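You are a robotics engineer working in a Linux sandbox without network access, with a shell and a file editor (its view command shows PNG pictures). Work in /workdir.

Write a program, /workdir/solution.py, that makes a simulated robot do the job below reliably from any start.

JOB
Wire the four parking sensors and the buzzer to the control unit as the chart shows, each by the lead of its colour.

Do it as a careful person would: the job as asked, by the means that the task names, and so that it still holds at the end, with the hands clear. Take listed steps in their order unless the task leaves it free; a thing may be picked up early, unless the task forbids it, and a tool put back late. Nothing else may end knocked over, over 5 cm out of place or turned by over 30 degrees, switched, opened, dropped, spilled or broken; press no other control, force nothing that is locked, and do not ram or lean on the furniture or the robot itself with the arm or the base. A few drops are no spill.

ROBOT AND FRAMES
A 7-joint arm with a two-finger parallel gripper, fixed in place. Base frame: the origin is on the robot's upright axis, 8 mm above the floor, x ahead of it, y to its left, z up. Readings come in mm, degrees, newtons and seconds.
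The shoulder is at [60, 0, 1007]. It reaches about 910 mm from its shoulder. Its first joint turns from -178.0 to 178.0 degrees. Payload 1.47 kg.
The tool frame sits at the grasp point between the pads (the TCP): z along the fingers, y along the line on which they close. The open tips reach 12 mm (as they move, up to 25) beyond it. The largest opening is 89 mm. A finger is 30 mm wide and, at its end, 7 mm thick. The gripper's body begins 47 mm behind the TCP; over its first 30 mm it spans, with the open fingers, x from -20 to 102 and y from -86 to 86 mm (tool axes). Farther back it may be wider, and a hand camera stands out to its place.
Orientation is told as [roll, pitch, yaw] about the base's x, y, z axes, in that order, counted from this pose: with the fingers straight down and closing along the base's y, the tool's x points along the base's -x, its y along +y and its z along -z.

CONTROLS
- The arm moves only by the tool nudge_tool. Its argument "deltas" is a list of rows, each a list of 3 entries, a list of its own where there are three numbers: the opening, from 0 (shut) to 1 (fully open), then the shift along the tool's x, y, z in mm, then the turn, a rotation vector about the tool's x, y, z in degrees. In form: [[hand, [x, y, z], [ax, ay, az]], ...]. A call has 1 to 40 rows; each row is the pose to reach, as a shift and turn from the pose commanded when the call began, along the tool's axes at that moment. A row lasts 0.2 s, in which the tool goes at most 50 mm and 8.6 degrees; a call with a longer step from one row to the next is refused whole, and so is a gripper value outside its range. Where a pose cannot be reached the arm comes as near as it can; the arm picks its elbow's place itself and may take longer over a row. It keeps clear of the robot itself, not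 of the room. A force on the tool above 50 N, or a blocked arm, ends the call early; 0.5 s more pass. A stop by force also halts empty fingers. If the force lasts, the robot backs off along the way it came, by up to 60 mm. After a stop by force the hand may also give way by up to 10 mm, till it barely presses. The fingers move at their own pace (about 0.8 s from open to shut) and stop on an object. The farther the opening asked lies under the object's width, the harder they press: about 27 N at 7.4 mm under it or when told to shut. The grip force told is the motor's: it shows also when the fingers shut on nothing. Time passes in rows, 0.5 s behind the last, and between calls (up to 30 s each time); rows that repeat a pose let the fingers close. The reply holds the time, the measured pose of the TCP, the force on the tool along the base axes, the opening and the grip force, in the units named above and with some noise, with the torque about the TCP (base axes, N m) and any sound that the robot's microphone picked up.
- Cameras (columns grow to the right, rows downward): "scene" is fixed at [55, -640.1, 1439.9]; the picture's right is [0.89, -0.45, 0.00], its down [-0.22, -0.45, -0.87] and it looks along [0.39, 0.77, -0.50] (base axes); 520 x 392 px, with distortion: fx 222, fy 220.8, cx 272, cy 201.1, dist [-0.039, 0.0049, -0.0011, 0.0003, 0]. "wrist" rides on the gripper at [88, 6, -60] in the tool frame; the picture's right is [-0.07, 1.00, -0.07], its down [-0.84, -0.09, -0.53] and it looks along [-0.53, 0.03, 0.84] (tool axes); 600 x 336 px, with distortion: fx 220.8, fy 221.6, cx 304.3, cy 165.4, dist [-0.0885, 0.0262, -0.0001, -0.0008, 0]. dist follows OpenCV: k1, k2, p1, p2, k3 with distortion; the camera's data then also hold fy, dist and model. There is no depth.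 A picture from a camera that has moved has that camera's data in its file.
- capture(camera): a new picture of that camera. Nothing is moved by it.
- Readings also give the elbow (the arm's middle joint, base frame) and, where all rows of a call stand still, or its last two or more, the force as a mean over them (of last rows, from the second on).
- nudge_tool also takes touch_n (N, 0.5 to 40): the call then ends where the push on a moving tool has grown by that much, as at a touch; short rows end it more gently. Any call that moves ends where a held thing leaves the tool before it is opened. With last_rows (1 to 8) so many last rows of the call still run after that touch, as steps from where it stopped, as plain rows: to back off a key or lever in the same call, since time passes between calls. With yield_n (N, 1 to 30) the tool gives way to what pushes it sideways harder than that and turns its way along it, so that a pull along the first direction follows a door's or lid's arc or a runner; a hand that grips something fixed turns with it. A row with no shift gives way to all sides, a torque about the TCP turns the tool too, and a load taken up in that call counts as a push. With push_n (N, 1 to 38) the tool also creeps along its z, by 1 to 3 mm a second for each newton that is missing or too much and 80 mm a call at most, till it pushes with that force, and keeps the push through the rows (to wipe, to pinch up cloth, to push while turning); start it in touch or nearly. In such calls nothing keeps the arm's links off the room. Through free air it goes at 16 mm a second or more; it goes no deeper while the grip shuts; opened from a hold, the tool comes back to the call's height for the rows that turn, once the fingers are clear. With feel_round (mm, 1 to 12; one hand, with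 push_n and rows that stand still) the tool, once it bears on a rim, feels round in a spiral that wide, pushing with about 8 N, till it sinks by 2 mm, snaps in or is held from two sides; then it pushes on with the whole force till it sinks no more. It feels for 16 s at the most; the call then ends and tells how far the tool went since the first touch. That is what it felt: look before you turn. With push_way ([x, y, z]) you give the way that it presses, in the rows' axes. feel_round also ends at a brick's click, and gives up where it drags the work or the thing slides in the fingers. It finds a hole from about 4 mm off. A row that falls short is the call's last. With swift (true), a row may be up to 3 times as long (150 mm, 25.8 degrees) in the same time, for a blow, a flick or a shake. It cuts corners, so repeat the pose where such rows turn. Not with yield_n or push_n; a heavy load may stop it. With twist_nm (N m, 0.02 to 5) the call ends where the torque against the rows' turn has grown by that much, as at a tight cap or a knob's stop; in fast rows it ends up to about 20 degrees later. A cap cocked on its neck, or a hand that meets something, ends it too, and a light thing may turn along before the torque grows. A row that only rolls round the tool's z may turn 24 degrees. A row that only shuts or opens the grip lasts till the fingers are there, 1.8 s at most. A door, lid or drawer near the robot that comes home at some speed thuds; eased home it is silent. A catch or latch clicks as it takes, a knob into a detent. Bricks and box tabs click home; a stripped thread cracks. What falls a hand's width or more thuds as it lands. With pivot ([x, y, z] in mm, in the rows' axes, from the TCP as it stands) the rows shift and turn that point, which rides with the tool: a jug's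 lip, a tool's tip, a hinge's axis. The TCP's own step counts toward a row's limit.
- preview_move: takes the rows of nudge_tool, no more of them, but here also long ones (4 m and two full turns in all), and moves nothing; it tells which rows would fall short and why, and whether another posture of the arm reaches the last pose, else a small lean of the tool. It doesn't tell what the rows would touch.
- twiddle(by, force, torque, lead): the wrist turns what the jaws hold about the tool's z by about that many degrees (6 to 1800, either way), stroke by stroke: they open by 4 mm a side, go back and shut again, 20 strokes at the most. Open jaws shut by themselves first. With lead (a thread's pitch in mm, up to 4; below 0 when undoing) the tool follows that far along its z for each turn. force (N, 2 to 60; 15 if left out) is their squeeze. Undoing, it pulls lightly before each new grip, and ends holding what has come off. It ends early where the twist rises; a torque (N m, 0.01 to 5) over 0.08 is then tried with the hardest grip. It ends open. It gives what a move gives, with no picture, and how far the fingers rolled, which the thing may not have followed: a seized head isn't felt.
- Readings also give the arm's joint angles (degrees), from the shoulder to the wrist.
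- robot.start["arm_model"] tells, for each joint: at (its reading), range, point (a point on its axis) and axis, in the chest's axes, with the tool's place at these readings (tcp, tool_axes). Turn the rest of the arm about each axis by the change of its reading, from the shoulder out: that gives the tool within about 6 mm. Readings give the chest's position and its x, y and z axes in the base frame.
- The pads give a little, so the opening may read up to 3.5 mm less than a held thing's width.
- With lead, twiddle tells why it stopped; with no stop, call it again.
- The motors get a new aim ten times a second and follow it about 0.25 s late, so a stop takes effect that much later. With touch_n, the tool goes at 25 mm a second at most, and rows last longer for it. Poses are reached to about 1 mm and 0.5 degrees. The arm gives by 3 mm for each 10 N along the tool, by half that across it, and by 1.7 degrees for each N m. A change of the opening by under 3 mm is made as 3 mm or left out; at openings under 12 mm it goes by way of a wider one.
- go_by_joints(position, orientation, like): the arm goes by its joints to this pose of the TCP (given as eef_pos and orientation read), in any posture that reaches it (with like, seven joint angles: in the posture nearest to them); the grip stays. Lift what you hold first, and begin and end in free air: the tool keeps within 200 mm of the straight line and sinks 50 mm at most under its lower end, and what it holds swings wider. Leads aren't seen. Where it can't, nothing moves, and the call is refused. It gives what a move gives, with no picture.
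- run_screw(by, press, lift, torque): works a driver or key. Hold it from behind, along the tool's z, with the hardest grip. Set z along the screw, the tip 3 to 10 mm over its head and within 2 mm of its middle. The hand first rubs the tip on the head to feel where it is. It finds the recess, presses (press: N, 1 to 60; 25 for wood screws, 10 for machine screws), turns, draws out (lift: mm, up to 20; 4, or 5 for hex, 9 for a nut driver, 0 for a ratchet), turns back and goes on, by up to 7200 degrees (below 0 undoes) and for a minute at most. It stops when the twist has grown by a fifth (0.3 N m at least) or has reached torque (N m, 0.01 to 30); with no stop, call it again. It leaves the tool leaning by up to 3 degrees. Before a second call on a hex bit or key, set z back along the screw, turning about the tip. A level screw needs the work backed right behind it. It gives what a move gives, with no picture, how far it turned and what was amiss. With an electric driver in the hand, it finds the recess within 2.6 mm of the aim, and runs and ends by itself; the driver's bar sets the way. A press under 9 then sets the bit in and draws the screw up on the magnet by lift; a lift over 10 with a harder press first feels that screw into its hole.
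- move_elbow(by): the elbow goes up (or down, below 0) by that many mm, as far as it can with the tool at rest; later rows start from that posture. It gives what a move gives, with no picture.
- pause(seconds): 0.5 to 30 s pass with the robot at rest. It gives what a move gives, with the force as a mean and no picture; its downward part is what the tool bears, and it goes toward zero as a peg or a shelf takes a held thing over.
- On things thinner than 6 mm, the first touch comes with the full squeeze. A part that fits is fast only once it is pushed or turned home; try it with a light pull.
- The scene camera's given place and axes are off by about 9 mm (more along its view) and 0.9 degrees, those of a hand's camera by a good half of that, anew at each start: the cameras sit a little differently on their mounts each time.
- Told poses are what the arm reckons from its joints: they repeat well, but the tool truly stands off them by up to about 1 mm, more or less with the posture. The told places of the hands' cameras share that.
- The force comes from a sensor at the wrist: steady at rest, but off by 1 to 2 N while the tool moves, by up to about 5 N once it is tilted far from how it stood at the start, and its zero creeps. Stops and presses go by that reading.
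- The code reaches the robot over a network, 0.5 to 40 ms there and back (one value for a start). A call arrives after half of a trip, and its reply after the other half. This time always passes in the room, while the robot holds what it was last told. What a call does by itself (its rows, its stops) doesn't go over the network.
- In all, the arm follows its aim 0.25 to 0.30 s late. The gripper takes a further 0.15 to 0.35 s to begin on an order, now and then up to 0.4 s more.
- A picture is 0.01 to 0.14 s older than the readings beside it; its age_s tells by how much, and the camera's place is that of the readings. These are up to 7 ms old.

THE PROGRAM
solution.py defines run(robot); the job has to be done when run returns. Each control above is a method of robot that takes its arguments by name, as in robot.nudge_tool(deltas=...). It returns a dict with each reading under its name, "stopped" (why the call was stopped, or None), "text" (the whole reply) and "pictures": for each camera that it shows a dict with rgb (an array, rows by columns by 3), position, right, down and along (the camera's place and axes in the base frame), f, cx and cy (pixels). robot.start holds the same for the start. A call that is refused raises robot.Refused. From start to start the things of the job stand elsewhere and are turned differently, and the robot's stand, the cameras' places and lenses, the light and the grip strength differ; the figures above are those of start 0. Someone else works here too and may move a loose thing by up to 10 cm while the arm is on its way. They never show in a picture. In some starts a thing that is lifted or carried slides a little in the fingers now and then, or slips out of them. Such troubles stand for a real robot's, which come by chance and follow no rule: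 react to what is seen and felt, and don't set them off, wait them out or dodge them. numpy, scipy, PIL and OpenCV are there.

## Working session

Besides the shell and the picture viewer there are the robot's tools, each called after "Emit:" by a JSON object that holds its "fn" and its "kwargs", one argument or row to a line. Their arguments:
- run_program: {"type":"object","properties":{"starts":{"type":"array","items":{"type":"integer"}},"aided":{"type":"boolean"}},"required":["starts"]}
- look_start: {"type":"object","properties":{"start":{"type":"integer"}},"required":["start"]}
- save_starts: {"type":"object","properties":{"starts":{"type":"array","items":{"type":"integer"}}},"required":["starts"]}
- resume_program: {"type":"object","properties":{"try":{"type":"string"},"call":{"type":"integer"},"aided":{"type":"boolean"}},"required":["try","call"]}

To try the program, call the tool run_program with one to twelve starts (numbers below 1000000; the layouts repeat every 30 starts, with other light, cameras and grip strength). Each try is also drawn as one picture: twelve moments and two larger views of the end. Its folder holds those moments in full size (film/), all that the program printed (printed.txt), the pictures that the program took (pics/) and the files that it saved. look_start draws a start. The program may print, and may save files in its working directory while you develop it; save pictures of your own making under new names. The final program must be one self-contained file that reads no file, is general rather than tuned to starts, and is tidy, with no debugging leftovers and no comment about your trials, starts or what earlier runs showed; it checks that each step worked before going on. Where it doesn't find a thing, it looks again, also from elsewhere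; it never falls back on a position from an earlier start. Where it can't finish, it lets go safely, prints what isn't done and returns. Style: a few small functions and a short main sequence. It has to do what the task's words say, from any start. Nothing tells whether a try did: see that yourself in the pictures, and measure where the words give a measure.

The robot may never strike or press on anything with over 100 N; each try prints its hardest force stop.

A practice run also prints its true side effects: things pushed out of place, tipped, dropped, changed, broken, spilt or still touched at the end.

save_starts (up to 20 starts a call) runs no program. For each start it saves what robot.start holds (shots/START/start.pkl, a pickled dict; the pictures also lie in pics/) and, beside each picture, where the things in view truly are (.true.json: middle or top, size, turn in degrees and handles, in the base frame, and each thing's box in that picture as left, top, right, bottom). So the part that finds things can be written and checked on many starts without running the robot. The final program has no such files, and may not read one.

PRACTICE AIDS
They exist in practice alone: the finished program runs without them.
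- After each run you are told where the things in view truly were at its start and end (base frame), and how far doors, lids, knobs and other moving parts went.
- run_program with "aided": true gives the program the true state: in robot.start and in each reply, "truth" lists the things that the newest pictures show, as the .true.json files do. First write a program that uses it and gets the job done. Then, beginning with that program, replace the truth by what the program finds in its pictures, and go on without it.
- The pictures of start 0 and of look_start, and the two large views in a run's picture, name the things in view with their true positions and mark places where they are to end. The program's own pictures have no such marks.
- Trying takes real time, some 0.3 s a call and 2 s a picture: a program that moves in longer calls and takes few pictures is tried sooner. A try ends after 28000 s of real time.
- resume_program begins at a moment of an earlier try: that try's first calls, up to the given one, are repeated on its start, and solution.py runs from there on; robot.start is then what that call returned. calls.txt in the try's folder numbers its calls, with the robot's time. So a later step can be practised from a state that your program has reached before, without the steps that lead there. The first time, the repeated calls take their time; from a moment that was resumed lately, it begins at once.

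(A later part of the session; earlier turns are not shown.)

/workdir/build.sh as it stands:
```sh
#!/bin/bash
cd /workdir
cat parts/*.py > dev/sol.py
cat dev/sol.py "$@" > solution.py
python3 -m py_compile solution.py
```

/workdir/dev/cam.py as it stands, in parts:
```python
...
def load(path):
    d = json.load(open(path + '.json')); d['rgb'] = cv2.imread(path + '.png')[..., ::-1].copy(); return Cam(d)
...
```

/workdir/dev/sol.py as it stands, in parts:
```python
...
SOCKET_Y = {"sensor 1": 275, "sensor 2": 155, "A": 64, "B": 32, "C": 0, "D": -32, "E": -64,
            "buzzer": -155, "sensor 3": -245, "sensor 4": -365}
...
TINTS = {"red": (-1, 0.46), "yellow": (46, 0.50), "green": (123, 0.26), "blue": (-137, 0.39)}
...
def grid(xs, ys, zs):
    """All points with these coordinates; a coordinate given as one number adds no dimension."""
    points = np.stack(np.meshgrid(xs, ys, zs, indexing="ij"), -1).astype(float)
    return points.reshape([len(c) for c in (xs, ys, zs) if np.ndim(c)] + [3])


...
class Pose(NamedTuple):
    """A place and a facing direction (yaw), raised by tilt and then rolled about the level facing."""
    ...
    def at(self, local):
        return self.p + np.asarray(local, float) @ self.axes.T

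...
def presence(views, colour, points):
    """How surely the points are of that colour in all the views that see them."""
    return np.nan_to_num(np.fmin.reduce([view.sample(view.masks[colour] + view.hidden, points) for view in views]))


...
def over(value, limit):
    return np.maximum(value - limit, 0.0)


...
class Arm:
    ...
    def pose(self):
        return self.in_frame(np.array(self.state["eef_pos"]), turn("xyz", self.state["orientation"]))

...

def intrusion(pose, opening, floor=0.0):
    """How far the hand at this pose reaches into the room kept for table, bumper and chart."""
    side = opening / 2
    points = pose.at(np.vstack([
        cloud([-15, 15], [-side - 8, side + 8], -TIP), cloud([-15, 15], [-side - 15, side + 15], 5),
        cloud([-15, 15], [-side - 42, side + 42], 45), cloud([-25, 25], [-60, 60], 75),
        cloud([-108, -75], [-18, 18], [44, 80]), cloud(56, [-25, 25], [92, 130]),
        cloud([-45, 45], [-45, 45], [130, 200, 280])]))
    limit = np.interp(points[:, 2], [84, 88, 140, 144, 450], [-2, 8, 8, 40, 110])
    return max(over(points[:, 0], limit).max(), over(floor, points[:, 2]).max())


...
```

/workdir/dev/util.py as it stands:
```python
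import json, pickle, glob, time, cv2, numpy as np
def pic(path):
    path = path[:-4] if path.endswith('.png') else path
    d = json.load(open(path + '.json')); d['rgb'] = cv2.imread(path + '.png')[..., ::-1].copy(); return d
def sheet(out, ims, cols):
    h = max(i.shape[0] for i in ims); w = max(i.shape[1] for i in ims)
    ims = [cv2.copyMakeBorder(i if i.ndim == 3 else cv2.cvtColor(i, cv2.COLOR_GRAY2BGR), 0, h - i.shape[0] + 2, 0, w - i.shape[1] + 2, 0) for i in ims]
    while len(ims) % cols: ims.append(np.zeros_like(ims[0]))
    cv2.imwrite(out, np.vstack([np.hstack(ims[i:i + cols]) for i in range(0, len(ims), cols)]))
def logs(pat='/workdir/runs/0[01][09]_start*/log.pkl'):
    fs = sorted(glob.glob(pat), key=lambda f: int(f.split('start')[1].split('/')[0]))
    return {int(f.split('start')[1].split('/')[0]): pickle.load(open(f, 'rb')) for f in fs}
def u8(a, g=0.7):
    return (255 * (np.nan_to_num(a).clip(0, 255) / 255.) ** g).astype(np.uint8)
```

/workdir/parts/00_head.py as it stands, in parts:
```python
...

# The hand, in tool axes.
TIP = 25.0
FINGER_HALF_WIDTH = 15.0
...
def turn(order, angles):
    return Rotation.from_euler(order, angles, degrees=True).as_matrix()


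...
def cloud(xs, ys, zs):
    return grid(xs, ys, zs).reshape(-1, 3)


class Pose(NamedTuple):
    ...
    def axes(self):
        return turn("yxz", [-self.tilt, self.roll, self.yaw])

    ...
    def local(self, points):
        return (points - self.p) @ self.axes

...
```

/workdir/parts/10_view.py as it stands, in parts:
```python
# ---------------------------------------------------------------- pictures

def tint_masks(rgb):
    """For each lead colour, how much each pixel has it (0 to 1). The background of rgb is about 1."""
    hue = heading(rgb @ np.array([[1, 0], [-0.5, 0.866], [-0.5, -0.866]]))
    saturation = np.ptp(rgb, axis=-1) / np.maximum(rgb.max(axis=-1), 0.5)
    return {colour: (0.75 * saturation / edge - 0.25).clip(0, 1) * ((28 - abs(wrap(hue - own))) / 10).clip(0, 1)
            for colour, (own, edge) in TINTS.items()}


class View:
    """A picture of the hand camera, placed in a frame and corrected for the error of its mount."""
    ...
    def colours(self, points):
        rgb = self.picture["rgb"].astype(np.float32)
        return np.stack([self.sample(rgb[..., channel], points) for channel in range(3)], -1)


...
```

View /workdir/v/a.png

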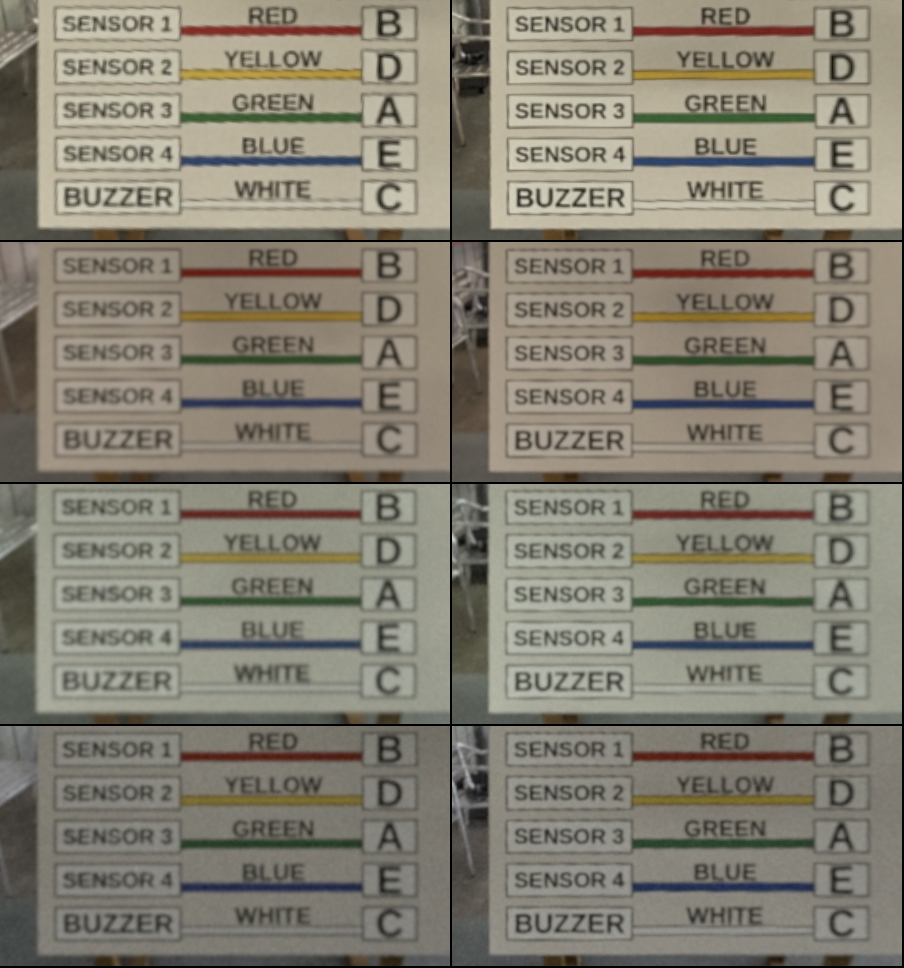

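```bash
cd /workdir && cat > parts/40_chart.py <<'EOF'
# ---------------------------------------------------------------- the chart

def glyph(sign, width, height):
    """A dark sign of this size with a light border."""
    ink = cv2.putText(np.zeros((140, 140), np.uint8), sign, (20, 115), cv2.FONT_HERSHEY_SIMPLEX, 4, 255, 11)
    left, top, wide, high = cv2.boundingRect(ink)
    ink = cv2.resize(ink[top:top + high, left:left + wide], (width, height), interpolation=cv2.INTER_AREA)
    return -cv2.GaussianBlur(np.pad(ink, 2).astype(np.float32), (0, 0), 1)


def read_signs(sheet, places, glyphs):
    """A different one of the named glyphs for each place on the sheet, and the worst match."""
    patches = [cv2.getRectSubPix(sheet, (max(g.shape[1] for g in glyphs.values()) + 6, 38), place)
               for place in places]
    scores = np.array([[cv2.matchTemplate(patch, pattern, cv2.TM_CCOEFF_NORMED).max()
                        for pattern in glyphs.values()] for patch in patches])
    rows, picks = linear_sum_assignment(scores, maximize=True)
    return [list(glyphs)[pick] for pick in picks], scores[rows, picks].min()


def chart_rows(view):
    """The two sockets for each colour, or None if the chart can't be read. White gets the two left over."""
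    sheet = view.colours(EASEL.at(grid(0, range(300, -220, -1), range(60, -230, -1)))).swapaxes(0, 1)
    sheet = np.nan_to_num(sheet / np.nanmedian(sheet[50:240, 100:440], axis=(0, 1)), nan=1.0)
    bars = [cv2.minMaxLoc(cv2.blur(mask, (180, 9))) for mask in tint_masks(sheet).values()]
    middles, grey = np.array([bar[3] for bar in bars], float), sheet.mean(axis=2)
    last_signs = {f"sensor {n}": glyph(n, 10, 14) for n in "1234"} | {"buzzer": glyph("R", 15, 17)}
    devices, first = read_signs(grey, middles + [-104, -7], last_signs)
    ports, second = read_signs(grey, middles + [118, -7], {port: glyph(port, 22, 26) for port in "ABCDE"})
    if min(first, second, *(bar[1] for bar in bars)) < 0.45:
        return None
    rest = sorted(set(SOCKET_Y) - set(devices + ports), key=len, reverse=True)
    return dict(zip([*TINTS, "white"], [*zip(devices, ports), tuple(rest)]))


EOF
sed -i 's/^# ---------------------------------------------------------------- pictures/XXPIC/' parts/10_view.py
python3 - <<'EOF'
p='/workdir/parts/10_view.py'; s=open(p).read()
s=s.replace("XXPIC","EASEL = Pose(np.array([180.0, -68.0, 331.0]), 0.0, -18.0)\n\n\n# ---------------------------------------------------------------- pictures")
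open(p,'w').write(s)
EOF
./build.sh dev/h_survey.py
cat > dev/t13.py <<'EOF'
from util import *
import sol
from sol import *
np.set_printoptions(precision=2,suppress=True,linewidth=200)
L=logs(); cal=pickle.load(open('cal.pkl','rb')); S=[]; R=set()
lsa=sol.linear_sum_assignment
def spy(s,**k): S.append(s); return lsa(s,**k)
sol.linear_sum_assignment=spy
for s in L:
    for e in L[s]:
        if e['tag']!='chart': continue
        R.add(str(chart_rows(View(e['pic'],Pose(*cal[s][:2]),cal[s][2]))))
print(R); S=np.array(S)
for k in (0,1): print(np.hstack([S[k::2].min(0),S[k::2].max(0)]))
print(cv2.__version__); import PIL; print(PIL.__version__)
sheet('/workdir/v/a.png',[cv2.resize(u8(-glyph(c,22,26),1),None,fx=3,fy=3) for c in '1234RABCDE'],10)
EOF
cd dev && python3 t13.py; python3 --version
```

```text
{"{'red': ('sensor 1', 'B'), 'yellow': ('sensor 2', 'D'), 'green': ('sensor 3', 'A'), 'blue': ('sensor 4', 'E'), 'white': ('buzzer', 'C')}"}
[[0.78 0.65 0.7  0.69 0.21 0.89 0.75 0.78 0.76 0.28]
 [0.49 0.87 0.52 0.58 0.27 0.67 0.95 0.67 0.73 0.34]
 [0.62 0.7  0.79 0.58 0.28 0.81 0.78 0.89 0.69 0.39]
 [0.66 0.44 0.54 0.75 0.37 0.81 0.51 0.65 0.9  0.45]]
[[ 0.25  0.87  0.54  0.64  0.63  0.37  0.95  0.6   0.72  0.7 ]
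 [-0.01  0.63  0.69  0.89  0.41  0.12  0.73  0.76  0.95  0.51]
 [ 0.81  0.38  0.19  0.19  0.31  0.87  0.5   0.28  0.31  0.37]
 [ 0.25  0.55  0.4   0.39  0.86  0.34  0.71  0.48  0.47  0.92]]
4.12.0
12.3.0
Python 3.13.15
```

```bash
cd /workdir && python3 - <<'EOF'
p='/workdir/parts/40_chart.py'; s=open(p).read()
s=s.replace("""    left, top, wide, high""","""    if sign == "1":
        cv2.line(ink, (40, 115), (88, 115), 255, 11)
    left, top, wide, high""")
open(p,'w').write(s)
EOF
./build.sh dev/h_survey.py; cd dev; cat >> t13.py <<'EOF'
import itertools
for k in (0,1):
    print(np.sort([np.diff(np.sort([s[range(4),p].sum() for p in itertools.permutations(range(5),4)])[-2:])[0] for s in S[k::2]])[:6])
EOF
python3 t13.py | sed -n '1,5p;12,14p'
```

```text
{"{'red': ('sensor 1', 'B'), 'yellow': ('sensor 2', 'D'), 'green': ('sensor 3', 'A'), 'blue': ('sensor 4', 'E'), 'white': ('buzzer', 'C')}"}
[[0.91 0.65 0.7  0.69 0.21 0.96 0.75 0.78 0.76 0.28]
 [0.49 0.87 0.52 0.58 0.27 0.7  0.95 0.67 0.73 0.34]
 [0.59 0.7  0.79 0.58 0.28 0.79 0.78 0.89 0.69 0.39]
 [0.67 0.44 0.54 0.75 0.37 0.76 0.51 0.65 0.9  0.45]]
[0.21 0.22 0.24 0.25 0.25 0.26]
[0.18 0.19 0.19 0.19 0.2  0.2 ]
```

```bash
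cd /workdir && cat > parts/50_plugs.py <<'EOF'
# ---------------------------------------------------------------- finding plugs

def plug_outline():
    """Points on the edges of a plug's body and on its boot, in the plug's own axes."""
    ends, sides = [-BODY, BODY], [-HALF_PLUG, HALF_PLUG]
    return np.vstack([cloud(np.linspace(-10, 10, 6), sides, sides), cloud(ends, [-5, 5], sides),
                      cloud(ends, sides, [-5, 5]), cloud([-16, -19, -22], [-3, 3], [-1, 1])])


def plug_pattern(yaw):
    """Weights for the body's and the boot's map that add up to 1 on a plug facing this way."""
    x, y, _ = np.moveaxis(grid(range(-30, 31), range(-30, 31), 0) @ turn("z", yaw), -1, 0)
    beyond = np.maximum(abs(x) - BODY, abs(y) - HALF_PLUG)
    body, boot = beyond < -0.5, (abs(x + BODY + 6) < 6) & (abs(y) < 2.2)
    rim = (abs(beyond - 2.5) < 1.7) & ((x > 0) | (abs(y) > 5))
    return 0.7 * body / body.sum() - 0.45 * rim / rim.sum(), 0.3 * boot / boot.sum()


def fit_plug(views, colour, guess):
    """The pose near the guess in which a lying plug fits the views best, and how well (0 to 1)."""
    def placed(change):
        return Pose(guess.p + np.r_[change[:2], 0], guess.yaw + change[2])

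    def misfit(change):
        return np.ravel([1 - presence([view], colour, placed(change).at(plug_outline())) for view in views])

    plug = placed(least_squares(misfit, np.full(3, 0.1), x_scale=[1, 1, 4], max_nfev=20).x)
    return plug, presence(views, colour, plug.at(0.75 * plug_outline())).mean()


def find_plugs(views, colour, area):
    """Up to two plugs of this colour that lie on the table within the area (a grid of 1 mm)."""
    low, middle, high = (presence(views, colour, area + z * Z) for z in (2, HALF_PLUG, 13))
    body, plugs = np.minimum(low, high), []
    spots = cv2.GaussianBlur(body, (0, 0), 4) > 0.45
    windows = [np.lib.stride_tricks.sliding_window_view(np.pad(m, 30), (61, 61))[spots] for m in (body, middle)]
    yaws = np.arange(-180, 180, 6)
    patterns = np.array([plug_pattern(yaw) for yaw in yaws], np.float32)
    scores = sum(np.tensordot(windows[k], patterns[:, k], [[1, 2], [1, 2]]) for k in (0, 1))
    while len(plugs) < 2 and scores.max(initial=0) > 0.5:
        spot, yaw = np.unravel_index(scores.argmax(), scores.shape)
        plugs.append(fit_plug(views, colour, Pose(area[spots][spot] + HALF_PLUG * Z, yaws[yaw]))[0])
        scores[(np.abs(plugs[-1].local(area[spots])) < [BODY + 7, 13, 99]).all(axis=1)] = 0
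    return plugs


EOF
python3 - <<'EOF'
p='/workdir/parts/00_head.py'; s=open(p).read()
s=s.replace("\n# The hand, in","""
# A plug, from the middle of its body: half its length and width, and the tip of its pin.
BODY, HALF_PLUG, PIN = 13.0, 7.5, 23.0

# The hand, in""")
open(p,'w').write(s)
p='/workdir/parts/20_arm.py'; s=open(p).read()
s=s.replace("def intrusion(",'''def finger_corners(pose, opening):
    """For each finger, points that enclose it."""
    side = opening / 2
    corners = np.vstack([cloud([-17, 17], [side - 2, side + 11], -TIP - 2),
                         cloud([-19, 19], [side - 2, side + 50], 47)])
    return [pose.at(corners * [1, sign, 1]) for sign in (-1, 1)]


def intrusion(''')
open(p,'w').write(s)
EOF
./build.sh dev/h_survey.py
cat >> dev/util.py <<'EOF'
def mkview(e, cal):
    import sol
    f = sol.Pose(*cal[:2]); st = e['state']
    pitch, roll, yaw = sol.Rotation.from_matrix(f.axes.T @ sol.turn('xyz', st['orientation'])).as_euler('yxz', degrees=True)
    hand = sol.Pose(f.local(np.array(st['eef_pos'])), yaw, -pitch, roll)
    v = sol.View(e['pic'], f, cal[2], sol.finger_corners(hand, st['opening'])); v.hand = hand; v.frame = f
    return v
EOF
cat > dev/t14.py <<'EOF'
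from util import *
from sol import *
np.set_printoptions(precision=1,suppress=True,linewidth=200)
L=logs(); cal=pickle.load(open('cal.pkl','rb')); ims=[]; avg=[]; E=[]
for s in L:
    S=[e for e in L[s] if e['tag']=='scan']
    for k in range(0,len(S),3):
        V=[mkview(e,cal[s]) for e in S[k:k+3]]; f=V[0].frame; c=np.rint((V[0].p+V[1].p)/2-[20,0,0])*[1,1,0]
        area=c+grid(range(-110,min(111,int(-c[0]+15))),range(-110,111),0); t=time.time()
        im=cv2.resize(u8(V[2].colours(area+7.5*Z)[...,::-1],.8),None,fx=1.3,fy=1.3); msg=[]
        for col in [*TINTS,'white']:
            tr=np.unique([f.local(np.array(t['centre'])) for e in S[k:k+3] for t in e['truth'] if t['name']==col+' plug']+[[999,999,0]],axis=0)
            P=find_plugs(V,col,area); inside=[q for q in tr if (abs(q-c)[:2]<88).all()]
            for p in P:
                d=p.local(tr); d=d[np.linalg.norm(d,axis=1).argmin()]
                if (abs(p.p-c)[:2]<88).all():
                    E.append(np.r_[d,fit_plug(V,col,p)[1]*100])
                    if np.linalg.norm(d[:2])>1.5: msg.append((col,d))
                    if col in('red','yellow'): avg.append(presence(V,col,p.at(grid(np.arange(-40,30,.25),np.arange(-15,15,.25),0))))
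                q=(p.at([[13,7.5,0],[13,-7.5,0],[-13,-7.5,0],[-13,0,0],[-25,0,0],[-13,0,0],[-13,7.5,0]])-area[0,0])[:,1::-1]*1.3
                cv2.polylines(im,[np.rint(q).astype(np.int32)],True,(255,0,255))
            msg+=[('MISS',col,q) for q in inside if not any(np.linalg.norm(p.p-q)<6 for p in P)]
        ims.append(im)
        if msg: print(s,k,round(time.time()-t,1),msg)
print(len(E),np.percentile(E,[0,5,50,95,100],axis=0).T)
A=np.median(avg,0); print('width by x',np.c_[np.arange(-40,30,.25),A.sum(1)/4][8:240:8].T)
sheet('/workdir/v/a.png',ims[:25],5)
EOF
cd dev && python3 t14.py
```

```text
1 3 0.5 [('MISS', 'white', array([-271.9,  -11. ,    7.4]))]
2 0 0.8 [('white', array([-0.6,  1.4,  0.2]))]
2 3 0.5 [('white', array([-1. , -1.4,  0.2]))]
3 0 0.8 [('blue', array([ 0.8, -1.4,  0.5])), ('white', array([-5.8,  0.7,  0.5]))]
4 0 0.4 [('white', array([ 1.1,  1.2, -0.5]))]
4 3 0.4 [('white', array([ 1.1,  1.4, -0.5]))]
5 3 0.7 [('blue', array([ 1.5, -0.5, -0.3]))]
7 0 0.4 [('MISS', 'white', array([-239.4,   -1. ,    7.2]))]
7 3 0.4 [('white', array([-2.3, -0.5, -0.3])), ('MISS', 'white', array([-239.4,   -1. ,    7.2]))]
9 0 0.8 [('green', array([-2.3, -0.3, -0.3])), ('MISS', 'white', array([-235. ,   41.2,    7.2]))]
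9 3 0.7 [('white', array([ 0.8,  1.3, -0.3]))]
12 0 0.5 [('white', array([ 0. ,  1.7, -0.6])), ('white', array([-0.9, -1.3, -0.6]))]
15 0 0.5 [('green', array([ 0.2,  1.6, -0.6]))]
18 3 0.5 [('white', array([-8.8, -2.3,  0.1])), ('MISS', 'white', array([-252.9,   98.2,    7.6]))]
29 0 1.0 [('green', array([ 0.8,  1.3, -0.3])), ('white', array([-0.9,  1.8, -0.3]))]
29 3 0.6 [('white', array([-3.7,  1.9, -0.3])), ('white', array([-0.7,  2.1, -0.3]))]
83 [[-8.8 -2.2 -0.1  1.1  1.5]
 [-2.3 -1.2 -0.1  1.6  2.1]
 [-0.6 -0.6 -0.1  1.2  1.2]
 [46.7 53.8 84.2 99.2 99.9]]
width by x [[-38.  -36.  -34.  -32.  -30.  -28.  -26.  -24.  -22.  -20.  -18.  -16.  -14.  -12.  -10.   -8.   -6.   -4.   -2.    0.    2.    4.    6.    8.   10.   12.   14.   16.   18. ]
 [  3.1   3.2   3.3   3.4   3.5   3.7   4.    4.8   6.1   7.    8.1   9.5  12.6  14.6  15.   14.9  14.8  14.8  14.7  14.7  14.5  14.3  14.4  14.4  14.   12.9   8.    0.5   0. ]]
```

View /workdir/v/a.png

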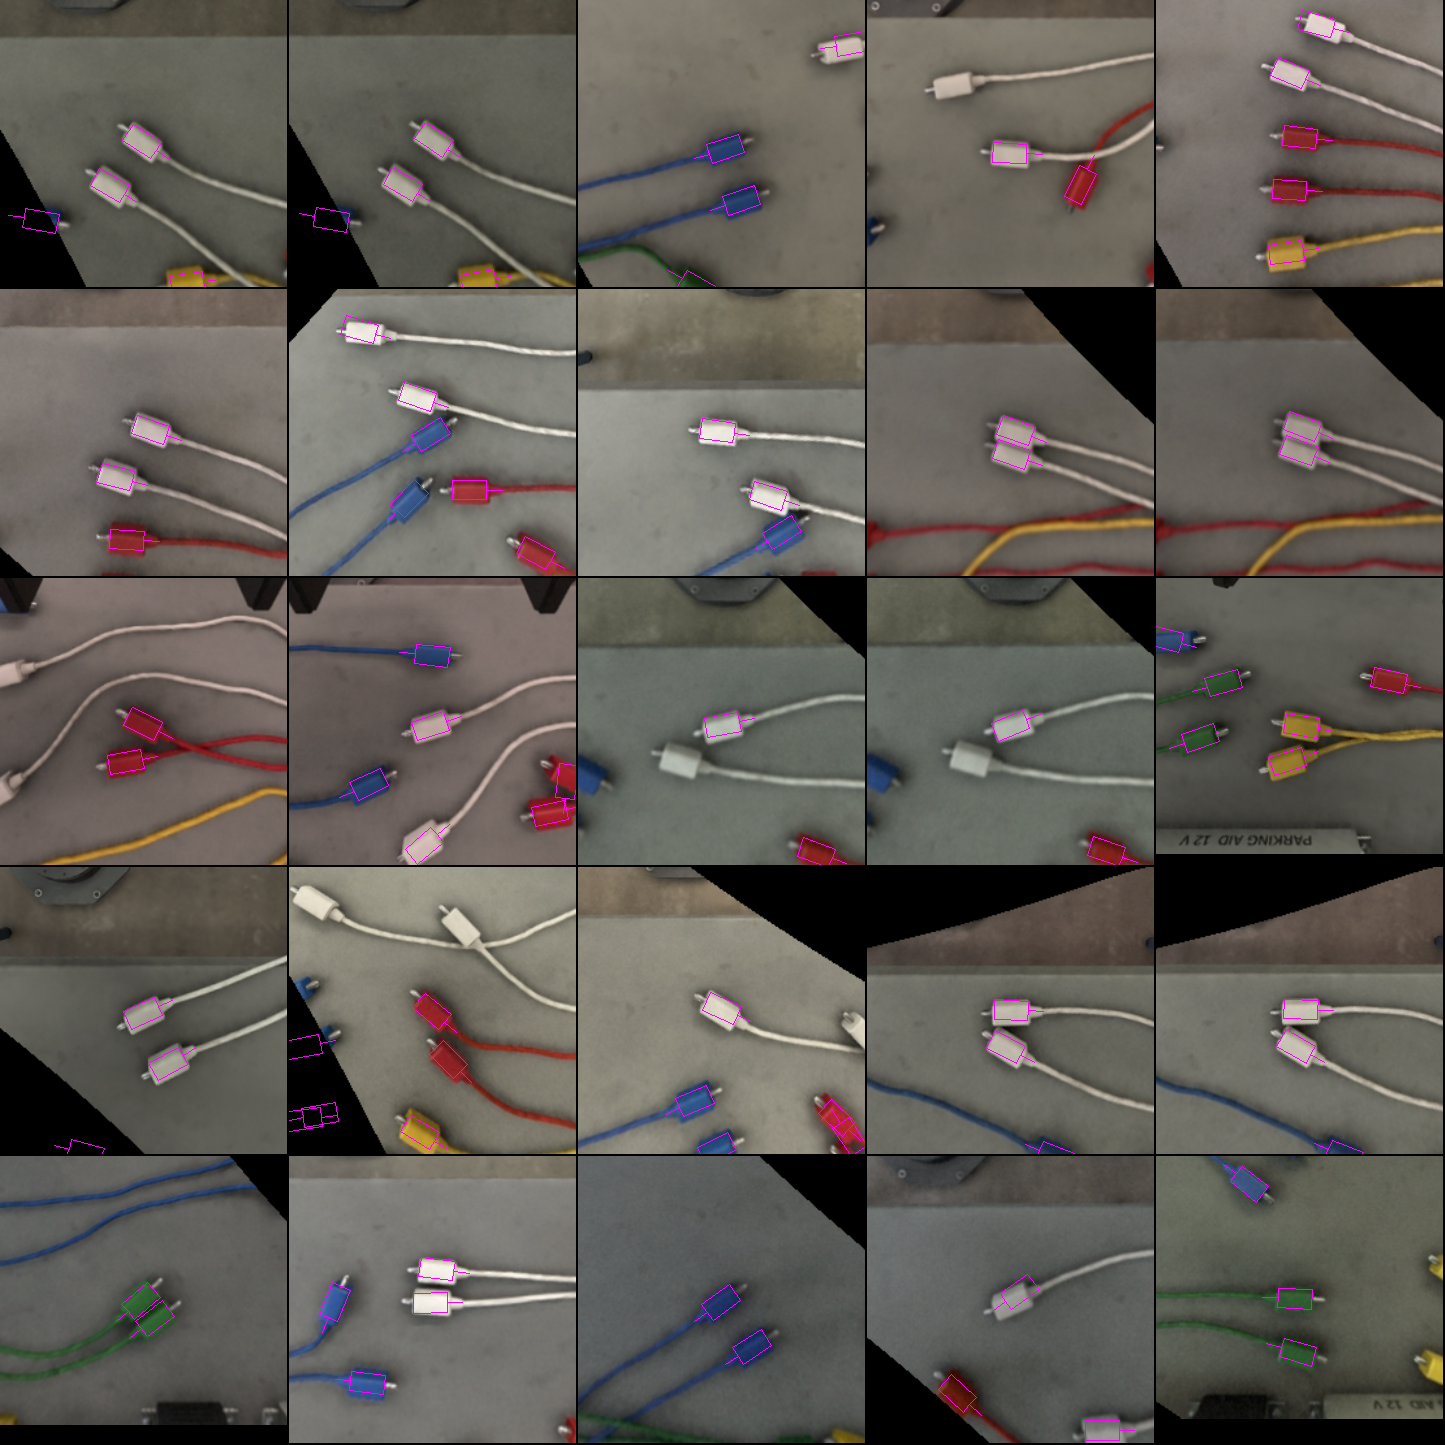

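```bash
cd /workdir && python3 - <<'EOF'
p='/workdir/parts/50_plugs.py'; s=open(p).read()
s=s.replace('''    """Points on the edges of a plug's body and on its boot, in the plug's own axes."""
    ends, sides = [-BODY, BODY], [-HALF_PLUG, HALF_PLUG]
    return np.vstack([cloud(np.linspace(-10, 10, 6), sides, sides), cloud(ends, [-5, 5], sides),
                      cloud(ends, sides, [-5, 5]), cloud([-16, -19, -22], [-3, 3], [-1, 1])])
''','''    """Points round the top of a plug's body and on its boot, in the plug's own axes."""
    return np.vstack([cloud([-11, -8, -5, 5, 8, 11], [-HALF_PLUG, HALF_PLUG], HALF_PLUG),
                      cloud([-BODY, BODY], [-5, -2, 2, 5], HALF_PLUG), cloud([-19, -22], [-3, 3], 1)])
''')
s=s.replace('''    low, middle, high = (presence(views, colour, area + z * Z) for z in (2, HALF_PLUG, 13))
    body, plugs = np.minimum(low, high), []
''','''    body, middle = (presence(views, colour, area + z * Z) for z in (14.5, 8.5))
    plugs = []
''')
s=s.replace("0.75 * plug_outline()","plug_outline() * [0.8, 0.65, 1]")
open(p,'w').write(s)
EOF
./build.sh dev/h_survey.py; cd dev; sed -i 's/np.arange(-15,15,.25),0))/np.arange(-15,15,.25),7.5))/' t14.py; python3 t14.py
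```

```text
0 0 0.7 [('blue', array([-0.7, -1.6,  1.2])), ('blue', array([-9.8,  1.7,  1.2]))]
0 3 0.7 [('blue', array([-0.6, -1.7,  1.2])), ('blue', array([-11.2,   1.3,   1.2])), ('white', array([-0.6,  1.8,  1.2])), ('white', array([-1.1,  1.1,  1.2]))]
1 3 0.5 [('white', array([-1.3,  0.8,  0.9])), ('white', array([ 0.2,  2.6, -0.1]))]
2 0 0.7 [('red', array([0.7, 1.4, 0.2])), ('yellow', array([0.7, 2.4, 0.2]))]
2 3 0.5 [('red', array([0.5, 1.7, 0.2]))]
3 0 0.7 [('blue', array([ 0.2, -2.2,  0.5]))]
3 3 0.5 [('blue', array([ 0.4, -2.3,  0.5]))]
4 0 0.5 [('white', array([ 1.4,  1.8, -0.5]))]
4 3 0.4 [('white', array([ 1.4,  1.7, -0.5]))]
5 3 0.7 [('blue', array([ 1.1, -1.2, -0.3])), ('blue', array([ 0.9,  1.5, -0.3]))]
8 3 0.5 [('white', array([-0.4,  2.7,  0.6]))]
9 0 0.9 [('green', array([-4. , -1.5, -0.3])), ('blue', array([-3.9,  1.5, -0.3]))]
9 3 0.7 [('red', array([-4.3,  1.3, -0.3])), ('blue', array([-0.9, -1.3, -0.3]))]
12 3 0.5 [('white', array([ 0.3,  1.7, -0.6]))]
15 0 0.6 [('green', array([ 0.3,  1.8, -0.6]))]
15 3 0.6 [('blue', array([-0. , -1.5, -0.6]))]
23 3 0.6 [('blue', array([-0.2, -2.8, -0.1])), ('white', array([ 0.2,  1.5, -0.1]))]
26 0 0.7 [('red', array([-1.6, -0.7,  0.2])), ('green', array([ 0.9, -1.5,  0.2])), ('green', array([ 1.2, -0.9,  0.2])), ('blue', array([1.3, 1.6, 0.2]))]
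29 0 0.7 [('blue', array([-0.4,  1.9, -0.3])), ('blue', array([-0.6,  2.2, -0.3])), ('white', array([-1.3,  1.7, -0.3]))]
29 3 0.7 [('white', array([-0.8,  2.5, -0.3])), ('white', array([-0.2,  2.3, -0.3]))]
93 [[-11.2  -2.5  -0.1   1.2   1.4]
 [ -2.8  -1.6   0.5   2.2   2.7]
 [ -0.6  -0.6  -0.1   1.2   1.2]
 [ 64.   70.9  93.2  99.9 100. ]]
width by x [[-38.  -36.  -34.  -32.  -30.  -28.  -26.  -24.  -22.  -20.  -18.  -16.  -14.  -12.  -10.   -8.   -6.   -4.   -2.    0.    2.    4.    6.    8.   10.   12.   14.   16.   18. ]
 [  0.    0.    0.    0.1   0.    0.1   0.2   0.4   1.4   2.5   3.5   4.3   7.5  11.9  13.   13.3  13.4  13.4  13.4  13.2  13.1  13.   13.1  12.8  12.7  11.4   4.4   0.    0. ]]
```

```bash
cd /workdir && cat > dev/t15.py <<'EOF'
from util import *
from sol import *
L=logs(); cal=pickle.load(open('cal.pkl','rb')); ims=[]
s=29
for tag,k in (('front',0),('chart',0),('over',0),('sock',1),('sock',5)):
    v=mkview([e for e in L[s] if e['tag']==tag][k],cal[s])
    im=u8(v.colours(grid(np.arange(110,-50,-1.),np.arange(420,-520,-1.),131))[...,::-1],.7).copy()
    im[110]=(0,0,255)
    for y in (275,0,-365): im[100:120,420-y]=(0,0,255)
    ims.append(im)
sheet('/workdir/v/a.png',ims,1)
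EOF
cd dev && python3 t15.py
```

```text
(no output)
```

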